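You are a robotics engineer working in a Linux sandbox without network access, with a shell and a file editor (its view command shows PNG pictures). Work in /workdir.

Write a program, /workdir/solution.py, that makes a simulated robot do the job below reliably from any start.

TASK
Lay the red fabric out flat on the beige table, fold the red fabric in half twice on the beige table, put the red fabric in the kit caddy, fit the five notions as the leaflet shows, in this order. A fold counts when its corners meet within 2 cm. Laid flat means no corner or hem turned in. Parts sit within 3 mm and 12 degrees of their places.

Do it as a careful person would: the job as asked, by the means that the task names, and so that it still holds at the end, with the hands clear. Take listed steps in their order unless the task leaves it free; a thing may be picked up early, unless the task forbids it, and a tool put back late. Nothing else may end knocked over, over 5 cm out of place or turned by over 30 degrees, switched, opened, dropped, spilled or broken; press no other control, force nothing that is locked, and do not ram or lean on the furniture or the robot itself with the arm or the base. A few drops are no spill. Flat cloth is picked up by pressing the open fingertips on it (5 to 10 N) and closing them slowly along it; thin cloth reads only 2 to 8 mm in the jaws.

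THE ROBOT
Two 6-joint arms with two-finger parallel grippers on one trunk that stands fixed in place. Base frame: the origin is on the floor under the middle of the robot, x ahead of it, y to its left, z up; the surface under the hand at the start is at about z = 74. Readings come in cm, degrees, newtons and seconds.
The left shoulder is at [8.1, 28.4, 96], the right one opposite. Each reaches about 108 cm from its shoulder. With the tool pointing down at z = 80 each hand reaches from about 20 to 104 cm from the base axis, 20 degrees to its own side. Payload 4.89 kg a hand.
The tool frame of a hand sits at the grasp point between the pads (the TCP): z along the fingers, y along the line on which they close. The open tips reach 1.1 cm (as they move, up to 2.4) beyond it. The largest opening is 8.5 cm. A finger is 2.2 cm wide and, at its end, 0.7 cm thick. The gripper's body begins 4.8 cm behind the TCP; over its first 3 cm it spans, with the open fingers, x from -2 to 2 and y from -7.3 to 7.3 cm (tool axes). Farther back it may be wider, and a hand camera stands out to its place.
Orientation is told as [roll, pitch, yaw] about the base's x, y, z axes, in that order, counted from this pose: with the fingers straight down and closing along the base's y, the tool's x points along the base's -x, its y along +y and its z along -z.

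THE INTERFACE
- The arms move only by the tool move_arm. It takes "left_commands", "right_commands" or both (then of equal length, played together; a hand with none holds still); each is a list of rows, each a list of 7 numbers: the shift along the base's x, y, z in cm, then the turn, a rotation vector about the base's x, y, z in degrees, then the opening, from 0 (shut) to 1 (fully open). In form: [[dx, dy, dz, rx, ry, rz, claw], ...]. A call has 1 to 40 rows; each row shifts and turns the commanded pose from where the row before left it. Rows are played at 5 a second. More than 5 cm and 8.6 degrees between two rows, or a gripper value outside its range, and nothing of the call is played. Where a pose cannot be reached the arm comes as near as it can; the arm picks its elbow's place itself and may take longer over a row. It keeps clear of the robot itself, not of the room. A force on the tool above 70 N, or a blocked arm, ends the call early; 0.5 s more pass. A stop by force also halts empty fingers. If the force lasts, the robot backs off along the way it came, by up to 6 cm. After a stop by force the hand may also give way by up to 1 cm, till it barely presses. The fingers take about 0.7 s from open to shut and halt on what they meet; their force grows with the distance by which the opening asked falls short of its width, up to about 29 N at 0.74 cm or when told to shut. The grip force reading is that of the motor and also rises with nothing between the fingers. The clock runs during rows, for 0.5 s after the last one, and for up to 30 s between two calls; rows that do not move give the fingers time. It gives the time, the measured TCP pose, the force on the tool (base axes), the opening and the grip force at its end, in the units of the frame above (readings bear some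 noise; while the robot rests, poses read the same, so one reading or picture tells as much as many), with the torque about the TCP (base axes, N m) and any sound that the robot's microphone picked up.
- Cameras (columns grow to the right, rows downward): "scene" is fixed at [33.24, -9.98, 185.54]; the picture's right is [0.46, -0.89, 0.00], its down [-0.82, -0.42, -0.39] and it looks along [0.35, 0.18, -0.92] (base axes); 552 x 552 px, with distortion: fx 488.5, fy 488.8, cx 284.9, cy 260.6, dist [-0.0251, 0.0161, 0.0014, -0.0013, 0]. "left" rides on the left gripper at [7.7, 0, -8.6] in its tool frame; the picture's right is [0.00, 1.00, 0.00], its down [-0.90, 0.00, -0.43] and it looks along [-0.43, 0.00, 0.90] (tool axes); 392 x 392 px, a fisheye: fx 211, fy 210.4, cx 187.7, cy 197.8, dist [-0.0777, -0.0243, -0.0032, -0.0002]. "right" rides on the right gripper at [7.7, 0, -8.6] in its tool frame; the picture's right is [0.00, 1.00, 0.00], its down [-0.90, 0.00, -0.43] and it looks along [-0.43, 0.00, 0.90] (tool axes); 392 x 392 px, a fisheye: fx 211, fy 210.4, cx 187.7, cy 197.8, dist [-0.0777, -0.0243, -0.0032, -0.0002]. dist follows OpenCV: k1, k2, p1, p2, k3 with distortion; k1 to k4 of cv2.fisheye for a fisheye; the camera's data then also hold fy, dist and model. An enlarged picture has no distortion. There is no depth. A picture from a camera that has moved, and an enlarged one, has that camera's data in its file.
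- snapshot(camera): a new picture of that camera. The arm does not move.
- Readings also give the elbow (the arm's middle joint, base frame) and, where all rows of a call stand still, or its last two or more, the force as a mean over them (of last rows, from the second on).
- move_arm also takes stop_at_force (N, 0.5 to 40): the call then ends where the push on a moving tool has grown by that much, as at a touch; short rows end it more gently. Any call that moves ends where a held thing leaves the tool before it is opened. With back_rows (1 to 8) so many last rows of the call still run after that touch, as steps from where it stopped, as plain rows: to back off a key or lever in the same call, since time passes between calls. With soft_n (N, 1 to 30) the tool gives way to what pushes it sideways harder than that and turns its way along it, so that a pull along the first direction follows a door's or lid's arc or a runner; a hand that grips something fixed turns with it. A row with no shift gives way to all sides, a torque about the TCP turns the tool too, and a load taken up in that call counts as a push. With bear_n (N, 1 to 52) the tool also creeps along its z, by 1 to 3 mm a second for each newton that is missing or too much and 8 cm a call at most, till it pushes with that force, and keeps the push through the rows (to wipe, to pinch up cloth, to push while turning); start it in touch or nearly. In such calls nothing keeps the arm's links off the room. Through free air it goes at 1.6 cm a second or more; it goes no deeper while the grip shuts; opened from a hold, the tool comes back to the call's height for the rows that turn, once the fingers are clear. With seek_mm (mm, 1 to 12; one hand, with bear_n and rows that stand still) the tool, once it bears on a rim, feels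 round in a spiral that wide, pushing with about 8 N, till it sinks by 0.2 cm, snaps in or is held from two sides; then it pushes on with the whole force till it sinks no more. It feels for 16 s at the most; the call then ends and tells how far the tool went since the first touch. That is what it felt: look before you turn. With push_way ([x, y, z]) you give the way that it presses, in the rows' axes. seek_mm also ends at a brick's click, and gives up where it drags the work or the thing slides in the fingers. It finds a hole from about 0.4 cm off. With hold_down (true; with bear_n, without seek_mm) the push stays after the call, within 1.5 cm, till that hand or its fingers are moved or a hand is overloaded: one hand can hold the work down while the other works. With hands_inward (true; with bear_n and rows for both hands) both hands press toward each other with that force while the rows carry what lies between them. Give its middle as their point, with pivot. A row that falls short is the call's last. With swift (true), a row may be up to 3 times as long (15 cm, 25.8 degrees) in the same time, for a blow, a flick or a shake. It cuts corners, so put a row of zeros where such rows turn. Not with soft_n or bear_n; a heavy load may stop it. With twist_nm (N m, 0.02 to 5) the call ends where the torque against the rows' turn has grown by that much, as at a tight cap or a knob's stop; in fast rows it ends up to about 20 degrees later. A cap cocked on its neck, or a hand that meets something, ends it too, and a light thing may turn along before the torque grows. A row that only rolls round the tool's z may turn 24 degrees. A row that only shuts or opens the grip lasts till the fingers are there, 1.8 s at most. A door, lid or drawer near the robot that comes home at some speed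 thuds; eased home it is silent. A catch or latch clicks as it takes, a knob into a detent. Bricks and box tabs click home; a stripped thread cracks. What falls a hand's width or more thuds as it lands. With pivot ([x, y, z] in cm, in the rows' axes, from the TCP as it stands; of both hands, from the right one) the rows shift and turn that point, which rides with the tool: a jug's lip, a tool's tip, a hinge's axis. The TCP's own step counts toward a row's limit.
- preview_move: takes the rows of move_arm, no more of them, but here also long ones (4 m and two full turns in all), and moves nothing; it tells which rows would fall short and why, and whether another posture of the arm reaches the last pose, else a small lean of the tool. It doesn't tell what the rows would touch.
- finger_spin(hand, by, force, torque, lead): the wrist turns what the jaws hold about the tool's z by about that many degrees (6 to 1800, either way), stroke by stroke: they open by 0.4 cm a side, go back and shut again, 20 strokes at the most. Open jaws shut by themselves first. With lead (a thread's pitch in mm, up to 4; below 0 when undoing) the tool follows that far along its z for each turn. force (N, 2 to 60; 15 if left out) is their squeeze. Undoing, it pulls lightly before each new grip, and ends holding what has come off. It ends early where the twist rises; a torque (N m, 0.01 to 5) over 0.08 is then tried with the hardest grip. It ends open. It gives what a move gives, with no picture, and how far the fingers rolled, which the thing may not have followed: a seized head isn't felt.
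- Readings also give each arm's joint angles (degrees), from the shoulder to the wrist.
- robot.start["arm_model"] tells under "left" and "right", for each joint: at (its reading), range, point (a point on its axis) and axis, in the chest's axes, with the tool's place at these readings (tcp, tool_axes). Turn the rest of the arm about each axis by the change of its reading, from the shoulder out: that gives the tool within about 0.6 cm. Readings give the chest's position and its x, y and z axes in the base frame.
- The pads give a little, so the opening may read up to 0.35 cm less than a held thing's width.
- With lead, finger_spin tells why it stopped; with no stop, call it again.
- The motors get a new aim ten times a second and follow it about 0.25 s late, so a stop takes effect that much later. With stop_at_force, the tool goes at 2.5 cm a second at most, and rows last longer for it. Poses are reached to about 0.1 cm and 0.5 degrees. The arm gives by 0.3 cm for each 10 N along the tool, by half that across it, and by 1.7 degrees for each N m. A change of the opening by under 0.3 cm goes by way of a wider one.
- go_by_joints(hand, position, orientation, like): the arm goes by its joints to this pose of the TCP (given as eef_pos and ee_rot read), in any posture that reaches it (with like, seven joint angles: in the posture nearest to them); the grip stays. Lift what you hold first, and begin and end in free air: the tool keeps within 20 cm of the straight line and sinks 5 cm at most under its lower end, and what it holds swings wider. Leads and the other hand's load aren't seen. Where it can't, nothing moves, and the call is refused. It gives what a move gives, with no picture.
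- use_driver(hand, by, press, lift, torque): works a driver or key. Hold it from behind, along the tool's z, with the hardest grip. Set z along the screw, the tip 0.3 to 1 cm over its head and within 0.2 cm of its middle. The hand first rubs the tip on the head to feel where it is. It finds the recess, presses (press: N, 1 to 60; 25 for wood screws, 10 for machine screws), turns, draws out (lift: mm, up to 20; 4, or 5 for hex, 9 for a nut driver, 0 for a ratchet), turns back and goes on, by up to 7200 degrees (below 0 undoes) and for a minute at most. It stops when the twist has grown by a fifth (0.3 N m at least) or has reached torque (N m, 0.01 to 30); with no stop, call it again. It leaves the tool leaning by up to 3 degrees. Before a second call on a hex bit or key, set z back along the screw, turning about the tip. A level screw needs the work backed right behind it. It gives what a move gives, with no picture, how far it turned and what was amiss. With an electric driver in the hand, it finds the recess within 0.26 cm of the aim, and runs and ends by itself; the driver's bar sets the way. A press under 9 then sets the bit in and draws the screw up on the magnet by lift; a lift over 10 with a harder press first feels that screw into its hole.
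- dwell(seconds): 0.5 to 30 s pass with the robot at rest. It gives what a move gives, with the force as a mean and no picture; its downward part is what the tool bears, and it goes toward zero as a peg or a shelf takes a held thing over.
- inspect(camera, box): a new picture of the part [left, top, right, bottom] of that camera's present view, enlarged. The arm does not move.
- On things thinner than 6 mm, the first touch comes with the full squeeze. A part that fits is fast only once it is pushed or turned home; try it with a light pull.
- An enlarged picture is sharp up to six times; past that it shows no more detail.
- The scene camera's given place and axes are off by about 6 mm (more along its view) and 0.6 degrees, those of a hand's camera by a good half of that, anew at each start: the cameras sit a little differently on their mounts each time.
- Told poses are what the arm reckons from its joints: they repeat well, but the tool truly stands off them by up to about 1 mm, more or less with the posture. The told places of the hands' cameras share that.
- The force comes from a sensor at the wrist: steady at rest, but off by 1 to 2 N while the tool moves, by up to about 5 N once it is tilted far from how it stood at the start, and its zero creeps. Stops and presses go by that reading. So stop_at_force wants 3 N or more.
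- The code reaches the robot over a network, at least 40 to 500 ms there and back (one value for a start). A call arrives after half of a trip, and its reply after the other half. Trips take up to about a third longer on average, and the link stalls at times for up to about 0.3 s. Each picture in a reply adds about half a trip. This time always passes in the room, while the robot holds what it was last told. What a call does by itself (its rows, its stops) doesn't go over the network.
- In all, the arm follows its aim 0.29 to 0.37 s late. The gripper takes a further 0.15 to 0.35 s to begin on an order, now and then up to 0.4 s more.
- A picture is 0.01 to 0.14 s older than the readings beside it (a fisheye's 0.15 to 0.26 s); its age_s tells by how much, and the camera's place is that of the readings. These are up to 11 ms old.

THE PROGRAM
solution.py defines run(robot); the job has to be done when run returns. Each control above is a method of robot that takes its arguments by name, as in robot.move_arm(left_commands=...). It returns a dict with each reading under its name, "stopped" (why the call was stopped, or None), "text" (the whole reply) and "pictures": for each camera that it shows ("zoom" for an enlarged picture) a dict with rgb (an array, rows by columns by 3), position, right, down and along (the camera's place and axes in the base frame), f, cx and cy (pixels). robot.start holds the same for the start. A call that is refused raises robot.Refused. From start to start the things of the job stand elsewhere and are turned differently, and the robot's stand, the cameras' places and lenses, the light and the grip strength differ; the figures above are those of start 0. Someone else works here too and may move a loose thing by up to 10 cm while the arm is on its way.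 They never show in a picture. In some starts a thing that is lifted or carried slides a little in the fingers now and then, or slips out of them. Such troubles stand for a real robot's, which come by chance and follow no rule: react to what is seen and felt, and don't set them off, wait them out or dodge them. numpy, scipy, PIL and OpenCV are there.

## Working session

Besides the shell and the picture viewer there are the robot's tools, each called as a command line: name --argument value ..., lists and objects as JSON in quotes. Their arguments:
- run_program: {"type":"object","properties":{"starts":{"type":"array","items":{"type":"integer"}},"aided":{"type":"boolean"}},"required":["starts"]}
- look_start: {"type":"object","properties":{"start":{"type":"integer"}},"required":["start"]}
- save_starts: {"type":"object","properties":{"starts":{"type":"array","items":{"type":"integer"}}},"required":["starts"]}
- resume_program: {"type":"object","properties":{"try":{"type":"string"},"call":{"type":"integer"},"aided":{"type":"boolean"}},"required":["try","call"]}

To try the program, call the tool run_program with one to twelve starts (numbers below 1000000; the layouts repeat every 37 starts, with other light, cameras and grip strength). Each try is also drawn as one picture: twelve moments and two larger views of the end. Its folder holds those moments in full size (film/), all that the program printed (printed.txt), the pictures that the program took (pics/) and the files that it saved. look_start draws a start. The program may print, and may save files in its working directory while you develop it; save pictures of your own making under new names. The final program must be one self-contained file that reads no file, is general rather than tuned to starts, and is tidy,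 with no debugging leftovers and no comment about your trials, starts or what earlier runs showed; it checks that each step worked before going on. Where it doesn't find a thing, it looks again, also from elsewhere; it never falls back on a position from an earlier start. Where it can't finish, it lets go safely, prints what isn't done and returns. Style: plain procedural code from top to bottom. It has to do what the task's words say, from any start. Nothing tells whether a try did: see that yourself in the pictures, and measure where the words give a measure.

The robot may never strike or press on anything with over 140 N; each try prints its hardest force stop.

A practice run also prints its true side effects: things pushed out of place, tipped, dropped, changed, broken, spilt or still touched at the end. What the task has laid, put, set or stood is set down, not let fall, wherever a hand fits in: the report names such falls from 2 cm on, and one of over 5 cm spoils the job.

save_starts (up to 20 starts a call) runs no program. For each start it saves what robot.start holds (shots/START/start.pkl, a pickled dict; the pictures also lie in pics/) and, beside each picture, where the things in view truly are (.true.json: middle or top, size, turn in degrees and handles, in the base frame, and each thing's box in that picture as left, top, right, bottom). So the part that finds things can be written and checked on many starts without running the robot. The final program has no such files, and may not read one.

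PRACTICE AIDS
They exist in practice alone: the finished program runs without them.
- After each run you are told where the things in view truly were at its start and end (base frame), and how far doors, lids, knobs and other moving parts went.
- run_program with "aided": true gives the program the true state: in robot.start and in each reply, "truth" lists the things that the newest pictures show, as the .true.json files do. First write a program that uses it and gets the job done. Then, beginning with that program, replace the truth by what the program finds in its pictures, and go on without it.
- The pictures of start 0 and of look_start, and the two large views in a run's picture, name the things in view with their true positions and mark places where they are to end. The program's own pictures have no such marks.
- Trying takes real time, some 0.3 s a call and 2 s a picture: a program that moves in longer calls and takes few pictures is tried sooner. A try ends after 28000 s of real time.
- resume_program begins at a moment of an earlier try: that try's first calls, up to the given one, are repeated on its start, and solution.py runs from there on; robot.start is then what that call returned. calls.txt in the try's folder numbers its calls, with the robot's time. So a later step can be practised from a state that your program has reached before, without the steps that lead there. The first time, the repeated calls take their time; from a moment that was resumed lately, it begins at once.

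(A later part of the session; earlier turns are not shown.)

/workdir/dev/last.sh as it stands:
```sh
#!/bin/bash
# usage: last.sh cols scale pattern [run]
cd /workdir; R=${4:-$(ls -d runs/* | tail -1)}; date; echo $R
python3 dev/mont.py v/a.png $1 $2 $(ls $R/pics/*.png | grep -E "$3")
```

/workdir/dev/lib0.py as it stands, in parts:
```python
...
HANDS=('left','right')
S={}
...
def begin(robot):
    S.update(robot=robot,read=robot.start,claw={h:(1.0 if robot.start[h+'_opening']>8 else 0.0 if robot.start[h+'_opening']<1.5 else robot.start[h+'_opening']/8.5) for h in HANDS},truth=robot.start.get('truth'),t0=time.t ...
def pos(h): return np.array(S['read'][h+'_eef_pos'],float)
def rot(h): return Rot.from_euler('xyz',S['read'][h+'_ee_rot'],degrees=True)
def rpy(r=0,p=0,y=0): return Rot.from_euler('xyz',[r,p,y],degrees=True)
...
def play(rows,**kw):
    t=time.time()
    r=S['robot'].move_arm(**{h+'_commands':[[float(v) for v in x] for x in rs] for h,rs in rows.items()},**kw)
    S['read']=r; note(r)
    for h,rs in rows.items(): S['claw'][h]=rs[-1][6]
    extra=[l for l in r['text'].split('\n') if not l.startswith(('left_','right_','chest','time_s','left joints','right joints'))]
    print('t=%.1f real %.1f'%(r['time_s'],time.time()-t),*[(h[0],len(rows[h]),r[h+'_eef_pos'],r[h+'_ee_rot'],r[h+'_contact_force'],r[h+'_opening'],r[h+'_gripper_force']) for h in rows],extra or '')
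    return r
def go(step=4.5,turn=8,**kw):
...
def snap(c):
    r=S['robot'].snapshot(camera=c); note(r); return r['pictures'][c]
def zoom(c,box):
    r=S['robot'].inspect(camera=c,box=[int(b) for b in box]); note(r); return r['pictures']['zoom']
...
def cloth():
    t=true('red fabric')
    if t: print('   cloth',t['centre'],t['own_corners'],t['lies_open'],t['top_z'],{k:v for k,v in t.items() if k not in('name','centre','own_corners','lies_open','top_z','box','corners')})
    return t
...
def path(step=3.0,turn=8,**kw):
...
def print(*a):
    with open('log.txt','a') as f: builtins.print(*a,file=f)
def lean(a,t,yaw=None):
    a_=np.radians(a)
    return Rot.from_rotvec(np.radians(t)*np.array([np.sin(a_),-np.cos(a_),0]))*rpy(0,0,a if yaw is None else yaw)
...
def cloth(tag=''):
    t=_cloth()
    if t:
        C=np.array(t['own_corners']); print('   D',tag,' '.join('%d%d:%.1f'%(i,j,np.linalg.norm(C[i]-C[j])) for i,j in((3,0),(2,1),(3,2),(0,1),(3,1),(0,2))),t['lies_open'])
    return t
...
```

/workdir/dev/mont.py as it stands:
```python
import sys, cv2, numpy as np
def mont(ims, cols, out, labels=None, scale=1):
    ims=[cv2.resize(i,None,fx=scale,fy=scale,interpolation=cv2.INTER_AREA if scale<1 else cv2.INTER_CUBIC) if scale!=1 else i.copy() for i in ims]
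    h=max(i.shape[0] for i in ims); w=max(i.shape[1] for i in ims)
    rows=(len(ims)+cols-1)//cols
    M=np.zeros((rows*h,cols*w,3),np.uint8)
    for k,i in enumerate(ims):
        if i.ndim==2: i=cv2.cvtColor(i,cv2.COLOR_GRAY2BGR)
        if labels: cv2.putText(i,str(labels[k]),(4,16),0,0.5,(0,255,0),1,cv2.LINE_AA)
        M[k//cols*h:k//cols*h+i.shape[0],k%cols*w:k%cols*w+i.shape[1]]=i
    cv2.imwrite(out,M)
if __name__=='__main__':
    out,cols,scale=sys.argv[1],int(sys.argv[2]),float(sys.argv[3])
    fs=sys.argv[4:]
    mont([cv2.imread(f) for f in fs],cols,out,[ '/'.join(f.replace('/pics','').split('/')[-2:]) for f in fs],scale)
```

View /workdir/v/a.png

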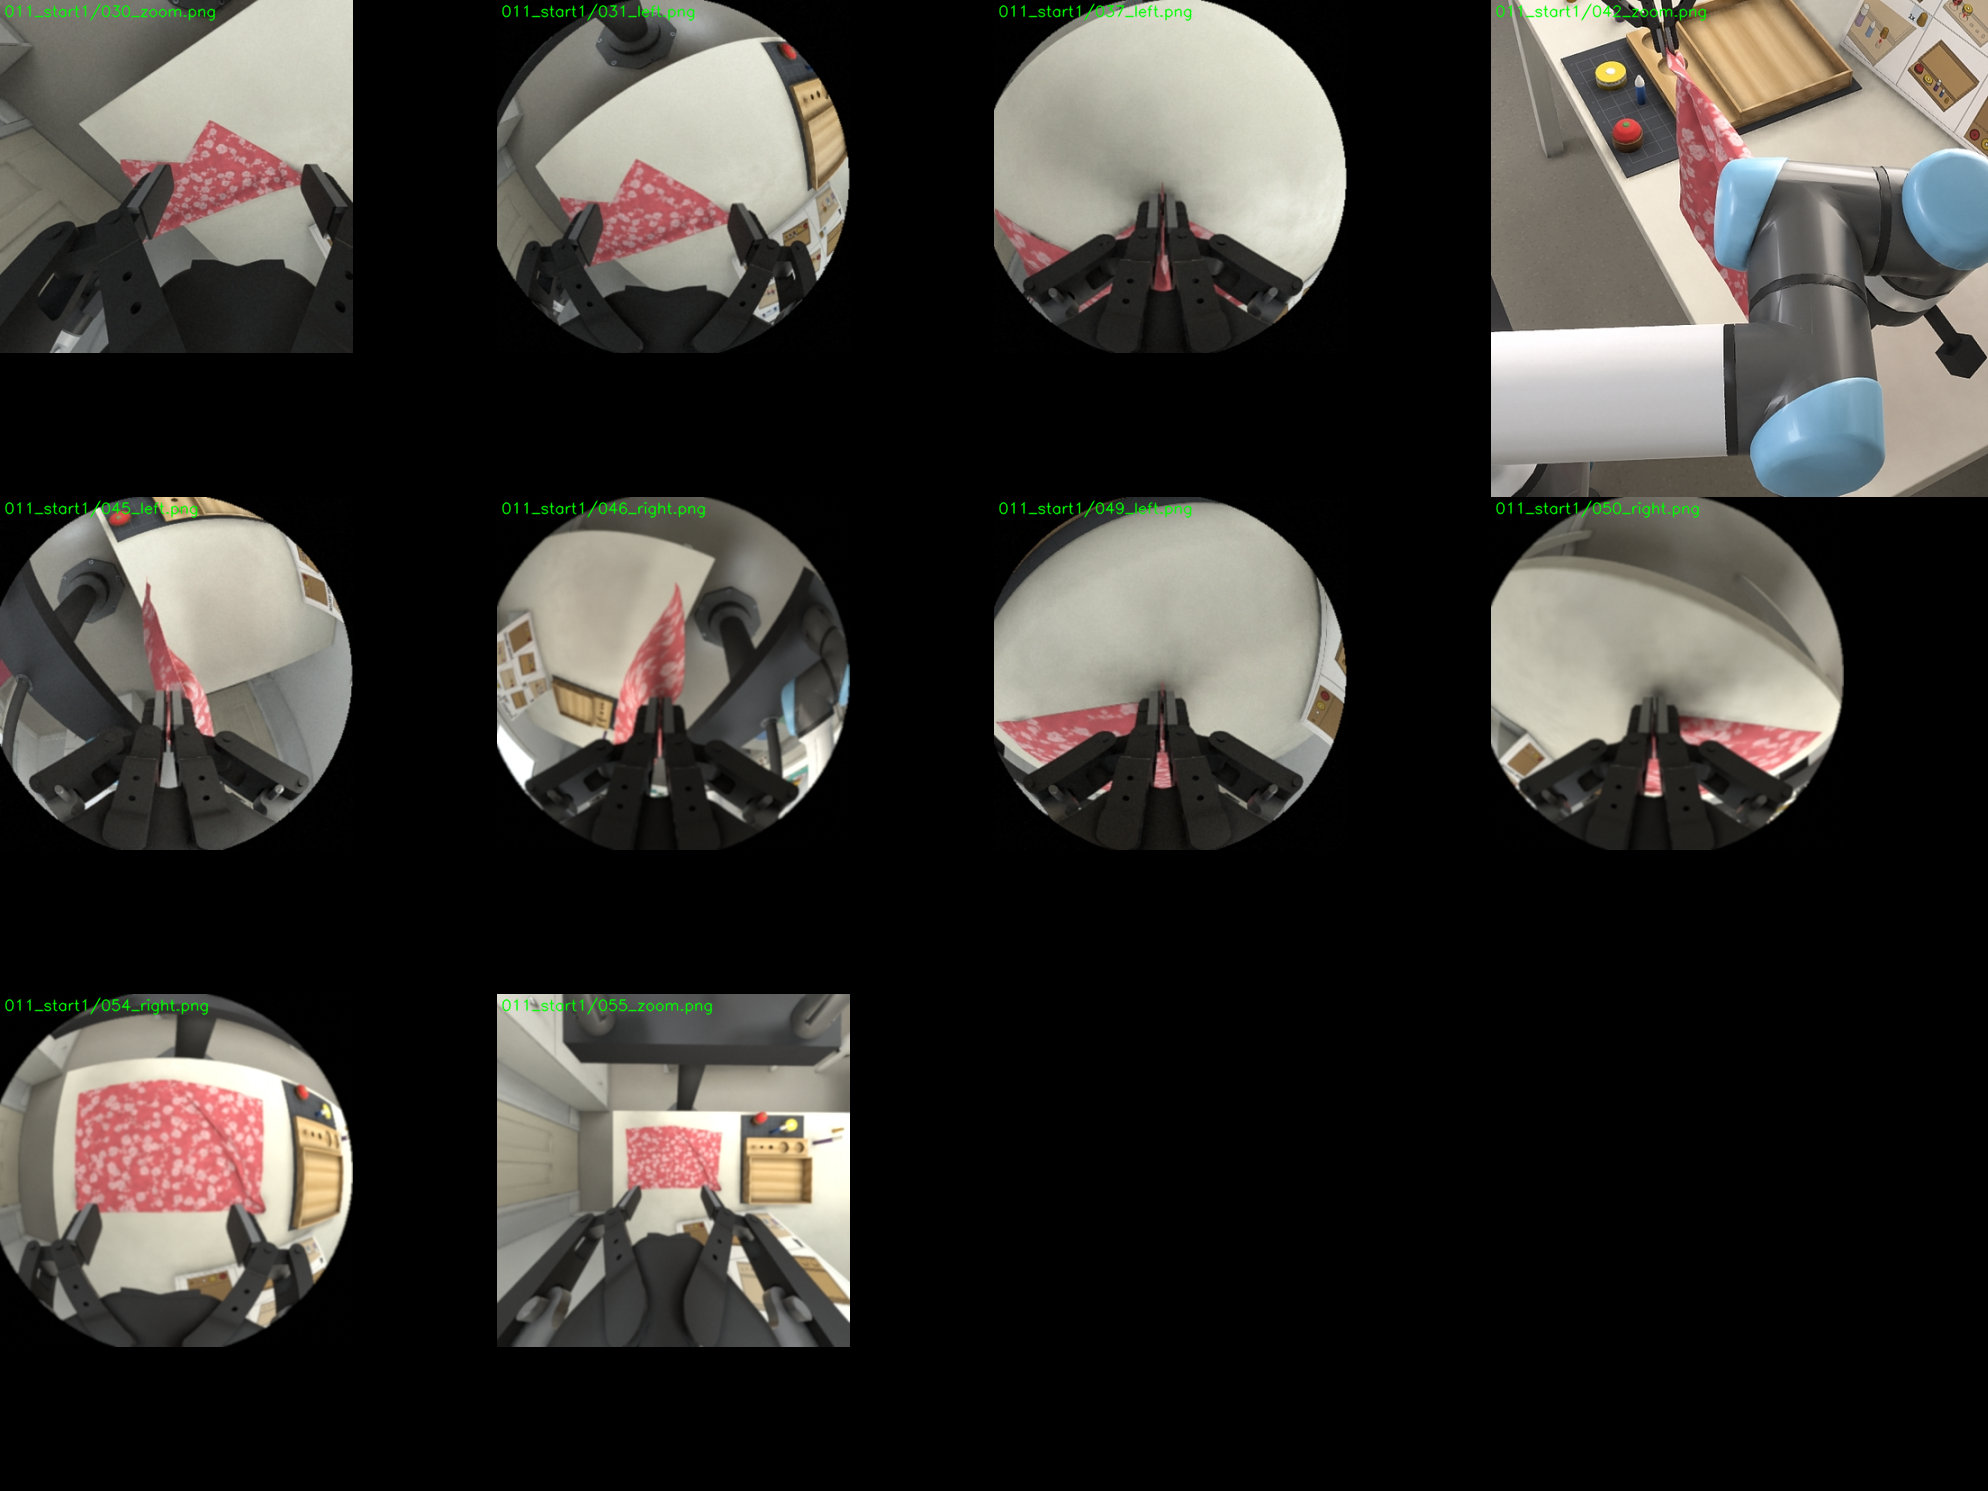

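```bash
cd /workdir; cat > dev/e.py <<'E'
def run(robot):
    begin(robot); S['claw']['right']=1; S['claw']['left']=0.6
    x0=39.5; y0=-39
    def over(tag):
        path(step=4.5,left=[[*pos('left')[:2],max(88,pos('left')[2])],([x0+15,35,100],rpy(0,0,-45))],right=[[*pos('right')[:2],max(88,pos('right')[2])],([x0+33,y0+27,102],rpy(0,25,0),1)])
        zoom('right',[70,50,300,280]); return np.array(cloth(tag)['own_corners'])
    zoom('right',[200,150,280,230]); C=np.array(cloth()['own_corners'])
    path(step=4.5,left=[([70,8.5,84],rpy(0,0,-90),0),[70,9.7,77.2]],right=[([70,-31,90],rpy(0,0,90),0),[73,-31,77.2]])
    path(step=0.6,left=[[70,9.7,76.55],[70,13,76.55]],right=[[73,-31,76.4],[73,-31,76.4]])
    C=over('smoothed')
    a=C[1]+[1.3,-1.3,0]; b=C[0]+[1.3,1.3,0]; g=4/8.5
    path(step=4.5,left=[([*a[:2],84],rpy(0,0,-45),g),[*a[:2],77]],right=[([*b[:2],84],rpy(0,0,45),g),[*b[:2],77]])
    path(step=0.4,left=[[*a[:2],76.25]],right=[[*b[:2],76.25]])
    play({h:[[0,0,0.02,0,0,0,v] for v in np.linspace(g,0,6)[1:]]+[[0]*7]*2 for h in HANDS})
    zoom('left',[120,140,260,280]); zoom('right',[120,140,260,280]); C=np.array(cloth('pinched')['own_corners'])
    A=C[2]+[-1.3,-1.3,0]; B=C[3]+[-1.3,1.3,0]
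    def arc(p,q,s):
        return [([*(p+(q-p)*(1-np.cos(t))/2)[:2],77.3+11*np.sin(t)],rpy(0,0,s*(45+90*t/np.pi))) for t in np.linspace(0,np.pi,13)[1:]]
    path(step=2.5,left=arc(a,A,-1),right=arc(b,B,1))
    snap('left'); snap('right'); cloth('over')
    play({h:[[0]*6+[0.4]] for h in HANDS})
    path(step=2,left=[pos('left')+[0,0,8]],right=[pos('right')+[0,0,8]])
    zoom('left',[100,100,280,280]); zoom('right',[100,100,280,280])
    over('folded')
    print(time.time()-S['t0'])
E
cat dev/lib0.py dev/e.py > solution.py; tail -1 runs/011_start1/calls.txt
```

```text
42 97.2 s inspect
```

resume_program --try "011_start1" --call 42 --aided true

```text
start 1: the program ran to its end; ended at 134 s after 19 calls; force stops 0; side effects: none; picture: runs/012_start1/film.png
truly, at the start (base frame, cm): red fabric middle [60.2, -6.3, 76.2], its own corners [[67.5, -11.2, 74.6], [58.5, 4.8, 74.6], [62.2, -9.7, 78.7], [61.6, -21.8, 74.1]], 20% lying open; beige table top [81.5, 32.0, 74.0], turned 90.0 degrees; kit caddy top [70.3, 35.0, 75.1], turned -90.0 degrees; fabric glue pen middle [53.1, 55.3, 77.6], turned -159.0 degrees; round tape measure middle [45.8, 40.8, 75.4], turned -90.0 degrees; brass thimble middle [47.3, 64.6, 75.1], turned 3.0 degrees; pincushion middle [43.0, 26.6, 76.3], turned -43.0 degrees; chalk liner middle [48.3, 33.8, 77.3], turned 168.0 degrees; kit caddy middle [66.2, 35.0, 76.0], turned -90.0 degrees; black class mat middle [61.0, 35.0, 74.1], turned -90.0 degrees
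truly, at the end (base frame, cm): red fabric middle [70.2, -11.2, 74.4], its own corners [[73.4, -33.7, 74.6], [70.2, 9.1, 76.2], [75.7, 11.0, 75.3], [76.2, -33.2, 74.1]], 43% lying open; beige table top [81.5, 32.0, 74.0], turned 90.0 degrees; kit caddy top [70.3, 35.0, 75.1], turned -90.0 degrees; fabric glue pen middle [53.1, 55.3, 77.6], turned -159.0 degrees; round tape measure middle [45.8, 40.8, 75.4], turned -90.0 degrees; brass thimble middle [47.3, 64.6, 75.1], turned 3.0 degrees; pincushion middle [43.0, 26.6, 76.3], turned -43.0 degrees; chalk liner middle [48.3, 33.8, 77.3], turned 168.0 degrees; black class mat middle [61.0, 35.0, 74.1], turned -90.0 degrees; kit caddy middle [66.2, 35.0, 76.0], turned -90.0 degrees; leaflet middle [97.0, 12.2, 87.3], turned -81.0 degrees
```

```bash
cd /workdir; dev/last.sh 5 0.9 "zoom|left|right"; cut -c1-200 runs/012*/log.txt
```

```text
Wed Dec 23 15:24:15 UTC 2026
runs/012_start1
   cloth [61.0, -11.2, 74.2] [[47.1, -34.0, 74.1], [48.4, 11.5, 74.1], [74.9, 9.8, 76.5], [75.3, -33.0, 74.1]] 0.92 76.5 {}
   D  30:28.2 21:26.7 32:42.9 01:45.5 31:52.0 02:51.9 0.92
t=101.6 real 4.1 ('l', 15, [70.01, 9.79, 77.23], [0.1, 0.2, -89.9], [-0.2, 0.3, 0.3], 0.0, 20.6) ('r', 15, [73.07, -31.05, 77.28], [-0.1, 0.3, 90.1], [-0.1, 0.8, 0.0], 0.0, 20.2) 
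t=104.1 real 5.6 ('l', 8, [69.96, 12.96, 76.56], [0.1, 0.2, -89.9], [0.4, 0.4, -0.1], 0.0, 20.4) ('r', 8, [73.05, -30.92, 76.49], [-0.2, 0.3, 90.0], [-0.5, 0.1, 5.1], 0.0, 20.2) 
t=108.0 real 3.4 ('l', 15, [54.47, 35.08, 100.03], [-0.2, -0.1, -45.1], [0.2, 0.2, -0.1], 0.0, 20.0) ('r', 15, [72.41, -11.98, 101.92], [-0.2, 24.7, -0.5], [-1.8, 0.1, 0.2], 8.51, 0.1) 
   cloth [61.0, -11.2, 74.2] [[47.1, -34.0, 74.1], [48.2, 11.5, 74.1], [75.0, 9.9, 76.4], [75.8, -33.0, 74.1]] 0.93 76.4 {}
   D smoothed 30:28.7 21:26.9 32:43.0 01:45.5 31:52.4 02:52.1 0.93
t=111.5 real 1.7 ('l', 11, [49.53, 10.17, 77.01], [0.0, -0.1, -45.1], [0.4, 0.1, 0.4], 4.0, 0.2) ('r', 11, [48.33, -32.72, 77.03], [0.2, 0.3, 45.1], [-0.2, -0.1, 0.5], 4.03, 0.1) 
t=112.8 real 1.3 ('l', 2, [49.47, 10.26, 76.35], [0.0, -0.3, -45.1], [0.1, -0.1, 5.5], 4.0, 0.5) ('r', 2, [48.49, -32.65, 76.35], [0.1, 0.2, 45.1], [-0.6, -0.2, 3.6], 4.03, 0.2) 
t=116.4 real 7.3 ('l', 7, [49.47, 10.15, 76.51], [0.2, -0.5, -45.2], [0.3, -2.9, 5.5], 0.2, 19.6) ('r', 7, [48.42, -32.6, 76.56], [0.3, -0.3, 45.1], [0.6, 3.9, 1.1], 0.2, 24.5) 
   cloth [60.9, -11.1, 74.2] [[46.8, -34.2, 74.9], [48.8, 10.8, 75.3], [75.2, 11.4, 75.2], [75.3, -33.6, 74.1]] 0.88 75.8 {}
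   D pinched 30:28.5 21:26.4 32:45.0 01:45.0 31:51.7 02:53.7 0.88
t=122.9 real 17.3 ('l', 24, [73.85, 10.03, 77.17], [-0.1, 0.4, -134.6], [-0.5, -4.1, 1.0], 0.2, 19.8) ('r', 24, [74.07, -32.23, 77.04], [-0.4, 0.3, 134.9], [0.1, 4.4, 0.0], 0.2, 24.4) 
   cloth [69.9, -11.0, 74.5] [[75.6, -33.8, 75.2], [74.5, 10.7, 75.9], [75.5, 11.2, 75.3], [76.1, -33.2, 74.1]] 0.41 76.5 {}
   D over 30:1.3 21:1.3 32:44.4 01:44.5 31:44.0 02:45.0 0.41
t=125.9 real 6.3 ('l', 1, [73.91, 10.16, 77.1], [-0.2, 0.4, -134.7], [-0.3, -0.2, 0.2], 3.4, 0.1) ('r', 1, [74.1, -32.23, 77.02], [-0.6, 0.1, 134.8], [0.1, 0.6, 0.2], 3.4, 0.1) 
t=127.7 real 3.1 ('l', 4, [73.88, 10.16, 85.11], [-0.1, 0.4, -134.7], [0.4, 0.2, -0.2], 3.4, 0.0) ('r', 4, [74.1, -32.36, 85.03], [-0.1, 0.2, 135.3], [0.5, 0.0, 0.1], 3.4, 0.1) 
t=133.4 real 3.4 ('l', 19, [54.44, 35.02, 100.11], [0.1, -0.1, -45.4], [0.0, -0.3, -0.1], 3.4, 0.1) ('r', 19, [72.45, -11.98, 102.08], [-0.2, 25.2, 0.0], [-1.4, 0.4, 0.1], 8.48, 0.1) 
   cloth [70.2, -11.2, 74.4] [[73.4, -33.7, 74.6], [70.2, 9.1, 76.2], [75.7, 11.0, 75.3], [76.2, -33.2, 74.1]] 0.43 76.2 {}
   D folded 30:2.9 21:5.9 32:44.2 01:42.9 31:42.8 02:44.8 0.43
65.62145709991455
```

View /workdir/v/a.png

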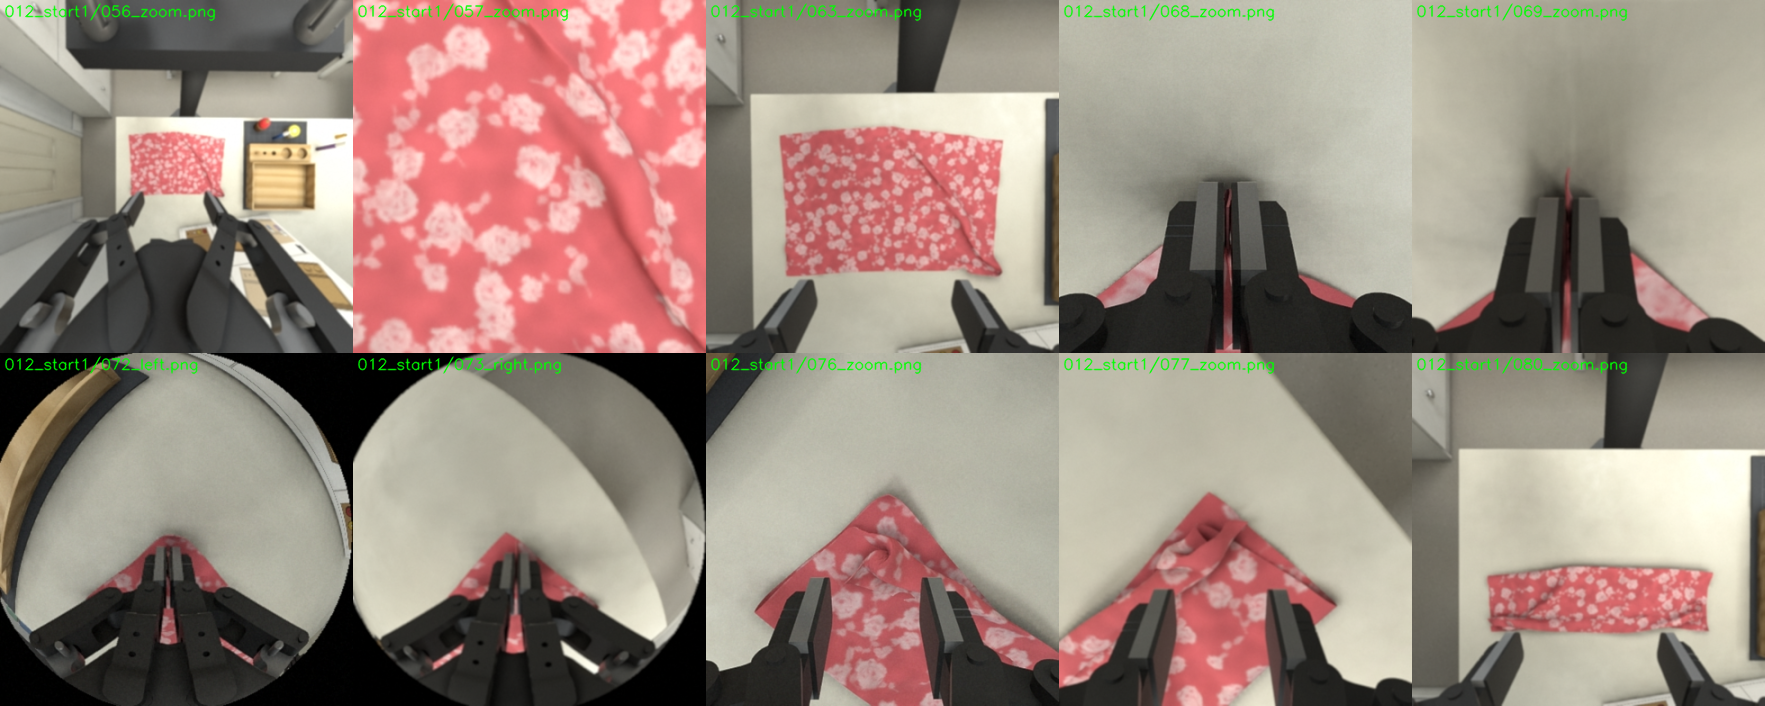

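```bash
cd /workdir; cat > dev/e.py <<'E'
def run(robot):
    begin(robot); S['claw']['right']=1; S['claw']['left']=0.6
    x0=39.5; y0=-39
    def over(tag):
        path(step=4.5,left=[[*pos('left')[:2],max(88,pos('left')[2])],([x0+15,35,100],rpy(0,0,-45))],right=[[*pos('right')[:2],max(88,pos('right')[2])],([x0+30,y0+27,102],rpy(0,25,0),1)])
        zoom('right',[70,50,300,280]); return np.array(cloth(tag)['own_corners'])
    snap('right'); C=np.array(cloth()['own_corners'])
    a=C[1]+[3.8,-1.8,0]; b=C[0]+[3.8,1.8,0]
    path(step=4.5,left=[([*a[:2],84],rpy(0,0,-90),0),[*a[:2],77]],right=[([*b[:2],84],rpy(0,0,90),0),[*b[:2],77]])
    path(step=0.8,left=[[*a[:2],76.35],[x0+1.3,a[1],76.35]],right=[[*b[:2],76.35],[x0+1.3,b[1],76.35]])
    RL=lean(0,50,-90); RR=lean(0,50,90); u=np.array([np.sin(np.radians(50)),0,-np.cos(np.radians(50))])
    P=np.array([x0-0.7,a[1],74.2])-2.4*u; Q=np.array([x0-0.7,b[1],74.2])-2.4*u
    path(step=4,left=[pos('left')+[0,0,4],(P-7*u,RL,0.8)],right=[pos('right')+[0,0,4],(Q-7*u,RR,0.8)])
    snap('left'); snap('right'); C=np.array(cloth('slid')['own_corners'])
    path(step=2,left=[P],right=[Q]); snap('left'); snap('right')
    play({h:[[0,0,0,0,0,0,v] for v in (0.4,0)]+[[0]*7] for h in HANDS})
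    snap('left'); snap('right'); C=np.array(cloth('pinched')['own_corners'])
    def arc(p,q,s):
        out=[]
        for t in np.linspace(0,np.pi,13)[1:]:
            L=50*(1-t/np.pi); v=np.array([np.sin(np.radians(L)),0,-np.cos(np.radians(L))])
            out.append((np.array([*(p+(q-p)*(1-np.cos(t))/2)[:2],74.8+11*np.sin(t)])-2.4*v,lean(0,L,90*s)))
        return out
    path(step=2.5,left=arc(P+2.4*u,C[2]+[-1.8,-0.8,0],-1),right=arc(Q+2.4*u,C[3]+[-1.8,0.8,0],1))
    snap('left'); snap('right'); cloth('over')
    play({h:[[0]*6+[0.4]] for h in HANDS})
    path(step=1.5,left=[pos('left')+[3,0,0],pos('left')+[3,0,8]],right=[pos('right')+[3,0,0],pos('right')+[3,0,8]])
    zoom('left',[100,100,280,280]); zoom('right',[100,100,280,280])
    C=over('folded')
    b=C[3]+[-7.5,4,0]
    path(step=4.5,right=[([*b[:2],84],rpy(0,0,90),1),[*b[:2],76.2]])
    go(step=0.3,stop_at_force=4,right=([*b[:2],74.5],))
    path(step=0.8,right=[pos('right')+[0,0,-0.1],[b[0],y0+1.5,pos('right')[2]-0.1]])
    C=over('slid2')
    print(time.time()-S['t0'])
E
cat dev/lib0.py dev/e.py > solution.py
```

```text
(no output)
```

resume_program --try "011_start1" --call 42 --aided true

```text
start 1: the program ran to its end; ended at 139 s after 26 calls; force stops 0; side effects: none; picture: runs/013_start1/film.png
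truly, at the start (base frame, cm): red fabric middle [60.2, -6.3, 76.2], its own corners [[67.5, -11.2, 74.6], [58.5, 4.8, 74.6], [62.2, -9.7, 78.7], [61.6, -21.8, 74.1]], 20% lying open; beige table top [81.5, 32.0, 74.0], turned 90.0 degrees; kit caddy top [70.3, 35.0, 75.1], turned -90.0 degrees; fabric glue pen middle [53.1, 55.3, 77.6], turned -159.0 degrees; round tape measure middle [45.8, 40.8, 75.4], turned -90.0 degrees; brass thimble middle [47.3, 64.6, 75.1], turned 3.0 degrees; pincushion middle [43.0, 26.6, 76.3], turned -43.0 degrees; chalk liner middle [48.3, 33.8, 77.3], turned 168.0 degrees; kit caddy middle [66.2, 35.0, 76.0], turned -90.0 degrees; black class mat middle [61.0, 35.0, 74.1], turned -90.0 degrees
truly, at the end (base frame, cm): red fabric middle [52.1, -18.5, 74.1], its own corners [[37.1, -40.8, 73.4], [38.7, 4.9, 74.1], [67.7, 3.5, 75.2], [66.3, -41.3, 73.3]], 98% lying open; beige table top [81.5, 32.0, 74.0], turned 90.0 degrees; kit caddy top [70.3, 35.0, 75.1], turned -90.0 degrees; fabric glue pen middle [53.1, 55.3, 77.6], turned -159.0 degrees; round tape measure middle [45.8, 40.8, 75.4], turned -90.0 degrees; brass thimble middle [47.3, 64.6, 75.1], turned 3.0 degrees; pincushion middle [43.0, 26.6, 76.3], turned -43.0 degrees; chalk liner middle [48.3, 33.8, 77.3], turned 168.0 degrees; black class mat middle [61.0, 35.0, 74.1], turned -90.0 degrees; kit caddy middle [66.2, 35.0, 76.0], turned -90.0 degrees; leaflet middle [97.0, 12.2, 87.3], turned -81.0 degrees
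```

```bash
cd /workdir; dev/last.sh 5 0.85 "zoom|left|right"; cut -c1-330 runs/013*/log.txt
```

```text
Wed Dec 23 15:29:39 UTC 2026
runs/013_start1
   cloth [61.0, -11.2, 74.2] [[47.1, -34.0, 74.1], [48.4, 11.5, 74.1], [74.9, 9.8, 76.5], [75.3, -33.0, 74.1]] 0.92 76.5 {}
   D  30:28.2 21:26.7 32:42.9 01:45.5 31:52.0 02:51.9 0.92
t=101.4 real 3.9 ('l', 14, [52.21, 9.73, 77.02], [-0.1, 0.3, -89.9], [-0.3, 0.4, 0.4], 0.0, 19.5) ('r', 14, [50.98, -32.23, 77.06], [0.0, 0.2, 89.8], [0.1, 1.0, 0.4], 0.0, 15.7) 
t=105.5 real 11.3 ('l', 16, [40.84, 9.77, 76.53], [0.0, 0.2, -89.8], [1.1, 0.0, 3.0], 0.0, 20.2) ('r', 16, [41.0, -32.22, 76.51], [-0.3, 0.2, 89.7], [1.3, 0.3, 4.9], 0.0, 15.7) 
t=107.9 real 4.6 ('l', 8, [36.85, 9.68, 80.22], [21.5, -0.1, -90.1], [0.0, 0.0, 0.0], 6.8, 0.0) ('r', 8, [37.88, -32.14, 80.24], [-15.8, 0.1, 89.8], [1.1, 0.0, 0.7], 6.84, 0.1) ["right hand out of reach, approached as far as the arm can: row 4 (row 4: the arm would meet the robot's body; short by 1.1 cm and 6.0 degrees)"]
   cloth [51.5, -11.2, 74.1] [[37.3, -33.9, 73.7], [37.3, 11.1, 73.0], [66.0, 11.6, 75.2], [66.3, -33.6, 74.1]] 0.98 75.2 {}
   D slid 30:29.0 21:28.8 32:45.2 01:45.0 31:53.3 02:53.8 0.98
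t=109.9 real 1.1 ('l', 3, [36.86, 9.67, 78.82], [21.5, -0.1, -90.1], [-0.4, -0.1, 0.2], 6.8, 0.1) ('r', 3, [37.88, -32.14, 80.23], [-15.8, 0.1, 89.8], [0.9, 0.3, 0.0], 6.84, 0.1) ["right hand out of reach, approached as far as the arm can: row 1 (row 1: the arm would meet the robot's body; short by 1.5 cm and 0.0 degrees)"]
t=113.4 real 2.1 ('l', 3, [36.86, 9.67, 78.82], [21.5, -0.1, -90.1], [-0.2, -0.2, 0.0], 0.0, 20.2) ('r', 3, [37.88, -32.14, 80.24], [-15.8, 0.1, 89.8], [1.3, 0.3, -0.2], 0.0, 17.7) 
   cloth [51.5, -11.2, 74.1] [[37.3, -33.9, 73.7], [37.3, 11.1, 73.0], [66.0, 11.6, 75.2], [66.3, -33.6, 74.1]] 0.98 75.2 {}
   D pinched 30:29.0 21:28.8 32:45.2 01:45.0 31:53.3 02:53.8 0.98
t=115.4 real 1.2 ('l', 26, [37.12, 9.73, 78.94], [27.5, 0.1, -90.1], [-0.4, 0.0, 0.0], 0.0, 20.7) ('r', 26, [37.88, -32.14, 80.23], [-15.8, 0.1, 89.8], [1.2, 0.1, -0.3], 0.0, 17.3) ["right hand out of reach, approached as far as the arm can: row 1 (row 1: the arm would meet the robot's body; short by 0.2 cm and 8.0 degrees)"]
   cloth [51.5, -11.2, 74.1] [[37.3, -33.9, 73.7], [37.3, 11.1, 73.0], [66.0, 11.6, 75.2], [66.3, -33.6, 74.1]] 0.98 75.2 {}
   D over 30:29.0 21:28.8 32:45.2 01:45.0 31:53.3 02:53.8 0.98
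t=118.0 real 1.2 ('l', 1, [37.08, 9.7, 78.92], [27.5, 0.2, -90.1], [-0.4, -0.2, 0.3], 3.4, 0.1) ('r', 1, [37.88, -32.14, 80.24], [-15.8, 0.1, 89.8], [0.9, 0.5, -0.1], 3.4, 0.1) 
t=120.5 real 1.7 ('l', 8, [40.03, 9.72, 86.91], [27.5, 0.2, -90.2], [-0.4, -0.4, -0.4], 3.4, 0.1) ('r', 8, [40.92, -32.19, 88.25], [-15.9, 0.1, 89.8], [0.3, 0.6, -0.7], 3.4, 0.0) 
t=125.1 real 3.0 ('l', 14, [54.45, 34.96, 99.95], [0.1, -0.1, -45.0], [-0.2, 0.2, 0.1], 3.4, 0.1) ('r', 14, [69.51, -12.0, 102.0], [0.4, 24.7, 0.3], [-1.6, 0.0, -0.4], 8.51, 0.1) 
   cloth [51.5, -11.2, 74.1] [[37.3, -33.9, 73.7], [37.3, 11.1, 73.0], [66.0, 11.6, 75.2], [66.3, -33.6, 74.1]] 0.98 75.2 {}
   D folded 30:29.0 21:28.8 32:45.2 01:45.0 31:53.3 02:53.8 0.98
t=129.2 real 2.8 ('r', 14, [58.82, -29.69, 76.27], [0.0, 0.3, 89.8], [0.1, 0.8, 0.2], 8.51, 0.0) 
t=131.1 real 2.7 ('r', 6, [58.86, -29.63, 75.22], [0.0, 0.3, 89.7], [-0.1, 0.2, 0.9], 8.51, 0.2) ["stopped in row 6 (right hand): the force on the tool changed by as much as was asked; the commanded pose now lies on the row's line, as far along as the tool got"]
t=134.2 real 5.7 ('r', 11, [58.73, -37.54, 75.22], [0.0, 0.3, 89.7], [0.5, 2.6, 3.5], 8.51, 0.9) 
t=138.1 real 3.4 ('l', 15, [54.44, 34.97, 100.04], [0.2, 0.0, -45.0], [0.0, 0.2, 0.0], 3.4, 0.0) ('r', 15, [69.49, -11.96, 101.95], [-0.1, 24.9, 0.0], [-1.5, 0.1, 0.1], 8.51, 0.0) 
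   cloth [52.1, -18.5, 74.1] [[37.1, -40.8, 73.4], [38.7, 4.9, 74.1], [67.7, 3.5, 75.2], [66.3, -41.3, 73.3]] 0.98 75.2 {}
   D slid2 30:29.2 21:29.1 32:44.9 01:45.7 31:53.8 02:53.9 0.98
56.442842960357666
```

View /workdir/v/a.png

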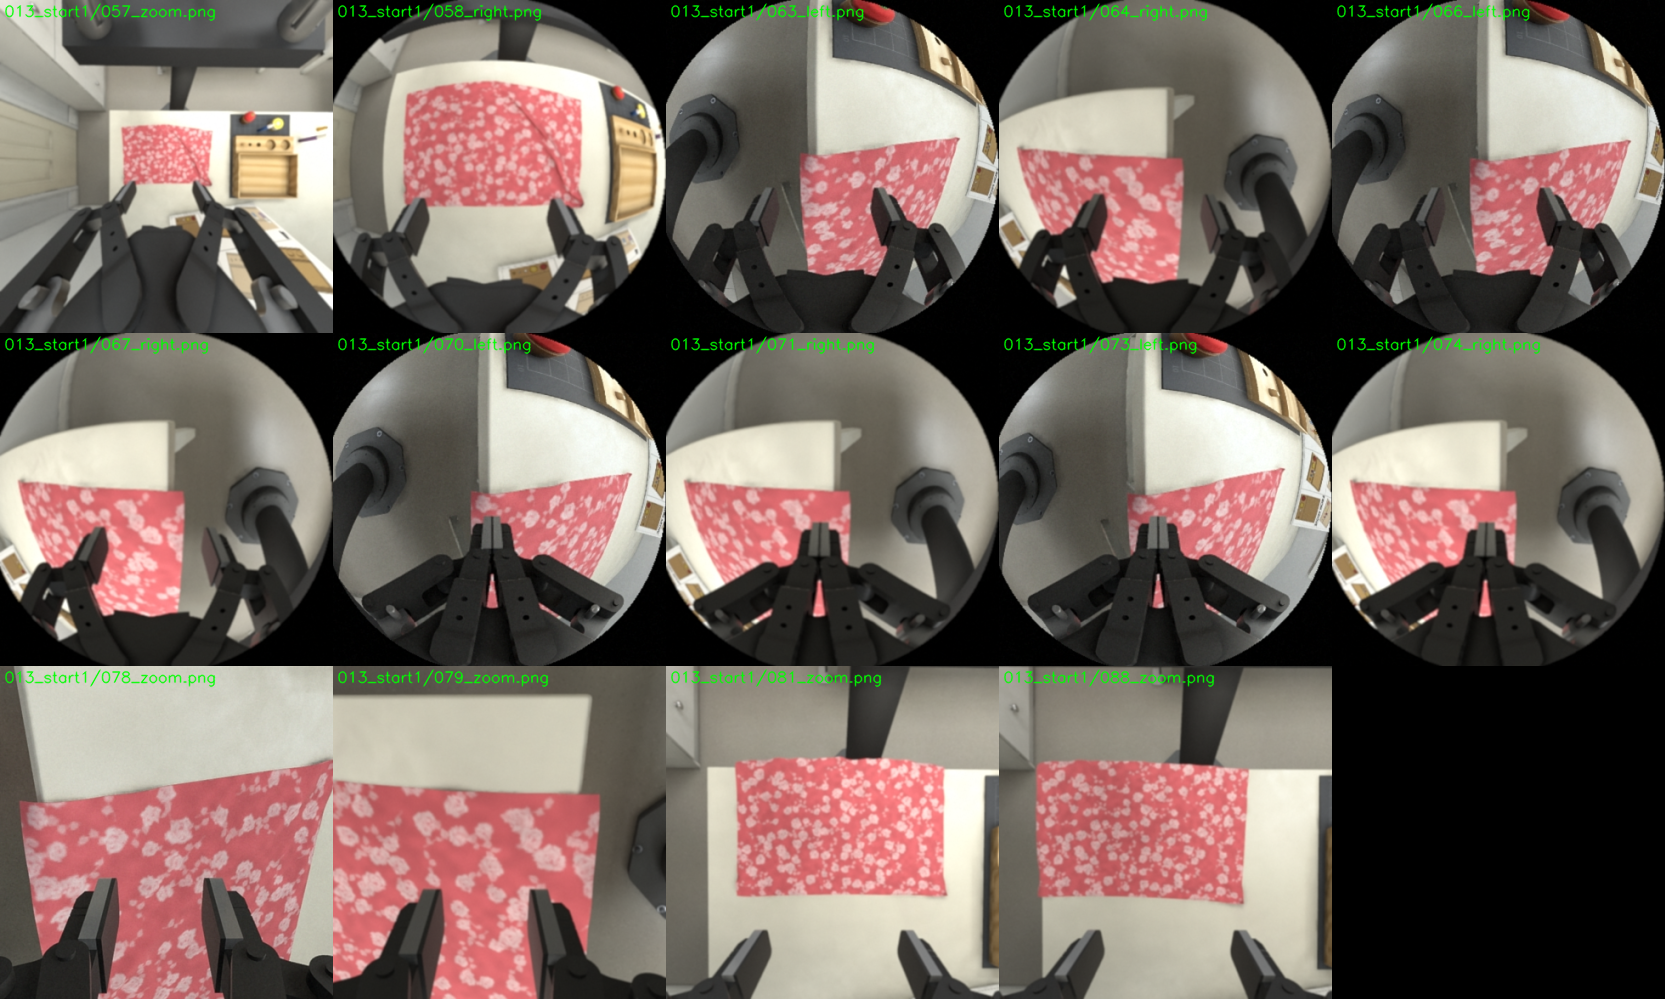

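```bash
cd /workdir; cat > dev/e.py <<'E'
import re
def edge(t,phi,s):
    return lean(0,t,0)*Rot.from_rotvec([np.radians(phi),0,0])*rpy(0,0,90*s)
def run(robot):
    begin(robot)
    go(left=([50,60,105],rpy(0,0,-90)),right=([50,-60,105],rpy(0,0,90)))
    for h,s,xs,ys,phis in (('right',1,(39.5,44.5,49.5),(-44,-34,-24),(-60,-45,-30,0,30,60)),('left',-1,(39.5,44.5),(5,20),(-30,0,30))):
      for x0 in xs:
        for y in ys:
            out=[]
            for phi in phis:
                p,R=pos(h),rot(h); rows=[]
                for t in range(0,75,5):
                    Q=edge(t,phi,s); q=np.array([x0-0.9,y,74.2])-2.4*Q.apply([0,0,-1])
                    rows.append([*map(float,q-p),*map(float,(Q*R.inv()).as_rotvec(degrees=True)),0.8]); p,R=q,Q
                tx=robot.preview_move(**{h+'_commands':rows})['text']
                m=re.search(r'\(row (\d+): ([^;]*)',tx)
                out.append((phi,(int(m[1])-2)*5,m[2][-10:]) if m else (phi,70))
            print(h,x0,y,out)
    print(tx)
E
cat dev/lib0.py dev/e.py > solution.py
```

```text
(no output)
```

run_program --starts '[1]' --aided true

```text
start 1: the program ran to its end; ended at 23 s after 67 calls; force stops 0; side effects: none; picture: runs/014_start1/film.png
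truly, at the start (base frame, cm): red fabric middle [60.2, -6.3, 76.2], its own corners [[67.5, -11.2, 74.6], [58.5, 4.8, 74.6], [62.2, -9.7, 78.7], [61.6, -21.8, 74.1]], 20% lying open; beige table top [81.5, 32.0, 74.0], turned 90.0 degrees; kit caddy top [70.3, 35.0, 75.1], turned -90.0 degrees; fabric glue pen middle [53.1, 55.3, 77.6], turned -159.0 degrees; round tape measure middle [45.8, 40.8, 75.4], turned -90.0 degrees; brass thimble middle [47.3, 64.6, 75.1], turned 3.0 degrees; pincushion middle [43.0, 26.6, 76.3], turned -43.0 degrees; chalk liner middle [48.3, 33.8, 77.3], turned 168.0 degrees; kit caddy middle [66.2, 35.0, 76.0], turned -90.0 degrees; black class mat middle [61.0, 35.0, 74.1], turned -90.0 degrees
truly, at the end (base frame, cm): red fabric middle [60.2, -6.3, 76.2], its own corners [[67.5, -11.2, 74.6], [58.5, 4.8, 74.6], [62.2, -9.7, 78.7], [61.6, -21.8, 74.1]], 20% lying open; beige table top [81.5, 32.0, 74.0], turned 90.0 degrees; kit caddy top [70.3, 35.0, 75.1], turned -90.0 degrees; fabric glue pen middle [53.1, 55.3, 77.6], turned -159.0 degrees; round tape measure middle [45.8, 40.8, 75.4], turned -90.0 degrees; brass thimble middle [47.3, 64.6, 75.1], turned 3.0 degrees; pincushion middle [43.0, 26.6, 76.3], turned -43.0 degrees; chalk liner middle [48.3, 33.8, 77.3], turned 168.0 degrees; black class mat middle [61.0, 35.0, 74.1], turned -90.0 degrees; kit caddy middle [66.2, 35.0, 76.0], turned -90.0 degrees
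```

```bash
cd /workdir; cut -c1-330 runs/014*/log.txt
```

```text
t=3.2 real 2.9 ('l', 12, [50.01, 60.03, 104.92], [0.1, -0.3, -90.2], [0.5, -0.1, 0.1], 8.51, 0.0) ('r', 12, [49.97, -60.08, 105.0], [-0.1, 0.0, 89.9], [-1.0, 0.0, 0.0], 8.51, 0.1) 
right 39.5 -44 [(-60, 35, "bot's body"), (-45, 30, "bot's body"), (-30, 20, "bot's body"), (0, 10, "bot's body"), (30, 25, "bot's body"), (60, 15, ' shoulder)')]
right 39.5 -34 [(-60, 70), (-45, 50, "bot's body"), (-30, 40, "bot's body"), (0, 15, "bot's body"), (30, 15, "bot's body"), (60, 20, ' shoulder)')]
right 39.5 -24 [(-60, 60, "bot's body"), (-45, 65, "bot's body"), (-30, 55, "bot's body"), (0, 30, "bot's body"), (30, 10, "bot's body"), (60, 35, ' shoulder)')]
right 44.5 -44 [(-60, 65, "bot's body"), (-45, 45, "bot's body"), (-30, 35, "bot's body"), (0, 20, "bot's body"), (30, 40, "bot's body"), (60, 20, ' shoulder)')]
right 44.5 -34 [(-60, 70), (-45, 50, "bot's body"), (-30, 45, "bot's body"), (0, 25, "bot's body"), (30, 25, "bot's body"), (60, 25, ' shoulder)')]
right 44.5 -24 [(-60, 65, "bot's body"), (-45, 60, "bot's body"), (-30, 50, "bot's body"), (0, 45, "bot's body"), (30, 25, "bot's body"), (60, 45, ' shoulder)')]
right 49.5 -44 [(-60, 70), (-45, 70), (-30, 55, ' shoulder)'), (0, 40, "bot's body"), (30, 55, "bot's body"), (60, 25, ' shoulder)')]
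right 49.5 -34 [(-60, 70), (-45, 70), (-30, 70), (0, 40, "bot's body"), (30, 40, "bot's body"), (60, 35, ' shoulder)')]
right 49.5 -24 [(-60, 70), (-45, 70), (-30, 60, "bot's body"), (0, 50, "bot's body"), (30, 40, "bot's body"), (60, 55, ' shoulder)')]
left 39.5 5 [(-30, 35, "bot's body"), (0, 50, "bot's body"), (30, 65, "bot's body")]
left 39.5 20 [(-30, 15, "bot's body"), (0, 40, "bot's body"), (30, 60, "bot's body")]
left 44.5 5 [(-30, 45, "bot's body"), (0, 50, "bot's body"), (30, 65, "bot's body")]
left 44.5 20 [(-30, 30, "bot's body"), (0, 45, "bot's body"), (30, 55, "bot's body")]
left hand would fall short: row 13, 14, 15 (row 13: the arm would meet the robot's body; short by 0.3 cm and 7.0 degrees; no clear posture reaches the last pose from here; it does with the tool turned by [-1.0, 9.0, 12.0] degrees about the base axes)
```

```bash
cd /workdir; cat >> dev/lib0.py <<'E'
def hem_pose(p,az,t,phi,s=1):
    """p: leading point of the pads; az: direction from hem into the cloth when gripped."""
    R=rpy(0,0,az)*lean(0,t,0)*Rot.from_rotvec([np.radians(phi),0,0])*rpy(0,0,90*s)
    steep=(rpy(0,0,az)*lean(0,t,0)).apply([0,0,-1])
    return np.array(p,float)-2.4*R.apply([0,0,-1])-1.1*abs(np.sin(np.radians(phi)))*steep,R
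E
cat > dev/e.py <<'E'
def run(robot):
    begin(robot); S['claw']['right']=1; S['claw']['left']=0.6
    x0=39.5; y0=-39
    def over(tag):
        path(step=4.5,left=[[*pos('left')[:2],max(88,pos('left')[2])],([x0+15,35,100],rpy(0,0,45))],right=[[*pos('right')[:2],max(88,pos('right')[2])],([x0+30,y0+27,102],rpy(0,25,0),1)])
        zoom('right',[70,50,300,280]); return np.array(cloth(tag)['own_corners'])
    snap('right'); C=np.array(cloth()['own_corners'])
    a=C[1]+[3.8,-1.8,0]; b=C[0]+[3.8,1.8,0]
    path(step=4.5,left=[([*a[:2],84],rpy(0,0,90),0),[*a[:2],77]],right=[([*b[:2],84],rpy(0,0,90),0),[*b[:2],77]])
    path(step=0.8,left=[[*a[:2],76.35],[x0+1.0,a[1],76.35]],right=[[*b[:2],76.35],[x0+1.0,b[1],76.35]])
    print([hem_pose([0,0,0],0,45,f)[0] for f in (-45,30)])
    PH={'left':-20,'right':-45}
    if hem_pose([0,0,0],0,45,-45)[0][1]<0: PH['left']=20
    P={'left':np.array([x0-0.5,a[1],74.1]),'right':np.array([x0-0.5,b[1]-1.2,74.1])}
    path(step=4,**{h:[pos(h)+[0,0,3],(*hem_pose(P[h]+[-2,0,5],0,45,PH[h]),0.8)] for h in HANDS})
    path(step=2,**{h:[hem_pose(P[h]+[-1.5,0,1.5],0,45,PH[h]),hem_pose(P[h],0,45,PH[h])] for h in HANDS})
    snap('left'); snap('right'); C=np.array(cloth('slid')['own_corners'])
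    play({h:[[0,0,0,0,0,0,v] for v in (0.4,0)]+[[0]*7] for h in HANDS})
    snap('left'); snap('right'); C=np.array(cloth('pinched')['own_corners'])
    def arc(p,q,H,az,t0,t1,phi,s=1):
        return [hem_pose([*(p+(q-p)*(1-np.cos(t))/2)[:2],74.8+H*np.sin(t)],az,t0+(t1-t0)*t/np.pi,phi,s) for t in np.linspace(0,np.pi,13)[1:]]
    Q={'left':[C[2][0]-2.4,P['left'][1]+C[2][1]-C[1][1],0],'right':[C[3][0]-2.4,P['right'][1]+C[3][1]-C[0][1],0]}
    path(step=3,**{h:arc(P[h],np.array(Q[h]),10.5,0,45,-20,PH[h]) for h in HANDS})
    snap('left'); snap('right'); cloth('over')
    play({h:[[0]*6+[0.15]] for h in HANDS})
    path(step=1.5,**{h:[pos(h)+[4,0,0.5],pos(h)+[4,0,8]] for h in HANDS})
    snap('left'); snap('right')
    C=over('folded')
    b=C[3]+[-7.2,4,0]
    path(step=4.5,right=[([*b[:2],84],rpy(0,0,90),1),[*b[:2],76.2]])
    go(step=0.3,stop_at_force=4,right=([*b[:2],74.5],))
    path(step=0.8,right=[pos('right')+[0,0,-0.1],[b[0],y0+1.2,pos('right')[2]-0.1]])
    C=over('slid2')
    p=np.array([C[3][0]-7.2,y0-0.5,74.1])
    path(step=4.5,right=[(*hem_pose(p+[0,-2,5],90,50,0,-1),0.8),hem_pose(p+[0,-1.5,1.5],90,50,0,-1),hem_pose(p,90,50,0,-1)])
    play({'right':[[0,0,0,0,0,0,v] for v in (0.4,0)]+[[0]*7]}); snap('right')
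    path(step=3,right=arc(p,C[2]+[-7.2,-2.4,0],16,90,50,-30,0,-1)); snap('right'); cloth('over2')
    play({'right':[[0]*6+[0.15]]})
    path(step=1.5,right=[pos('right')+[0,4,0.5],pos('right')+[0,4,8]])
    C=over('folded2')
    print(time.time()-S['t0'])
E
cat dev/lib0.py dev/e.py > solution.py
```

```text
(no output)
```

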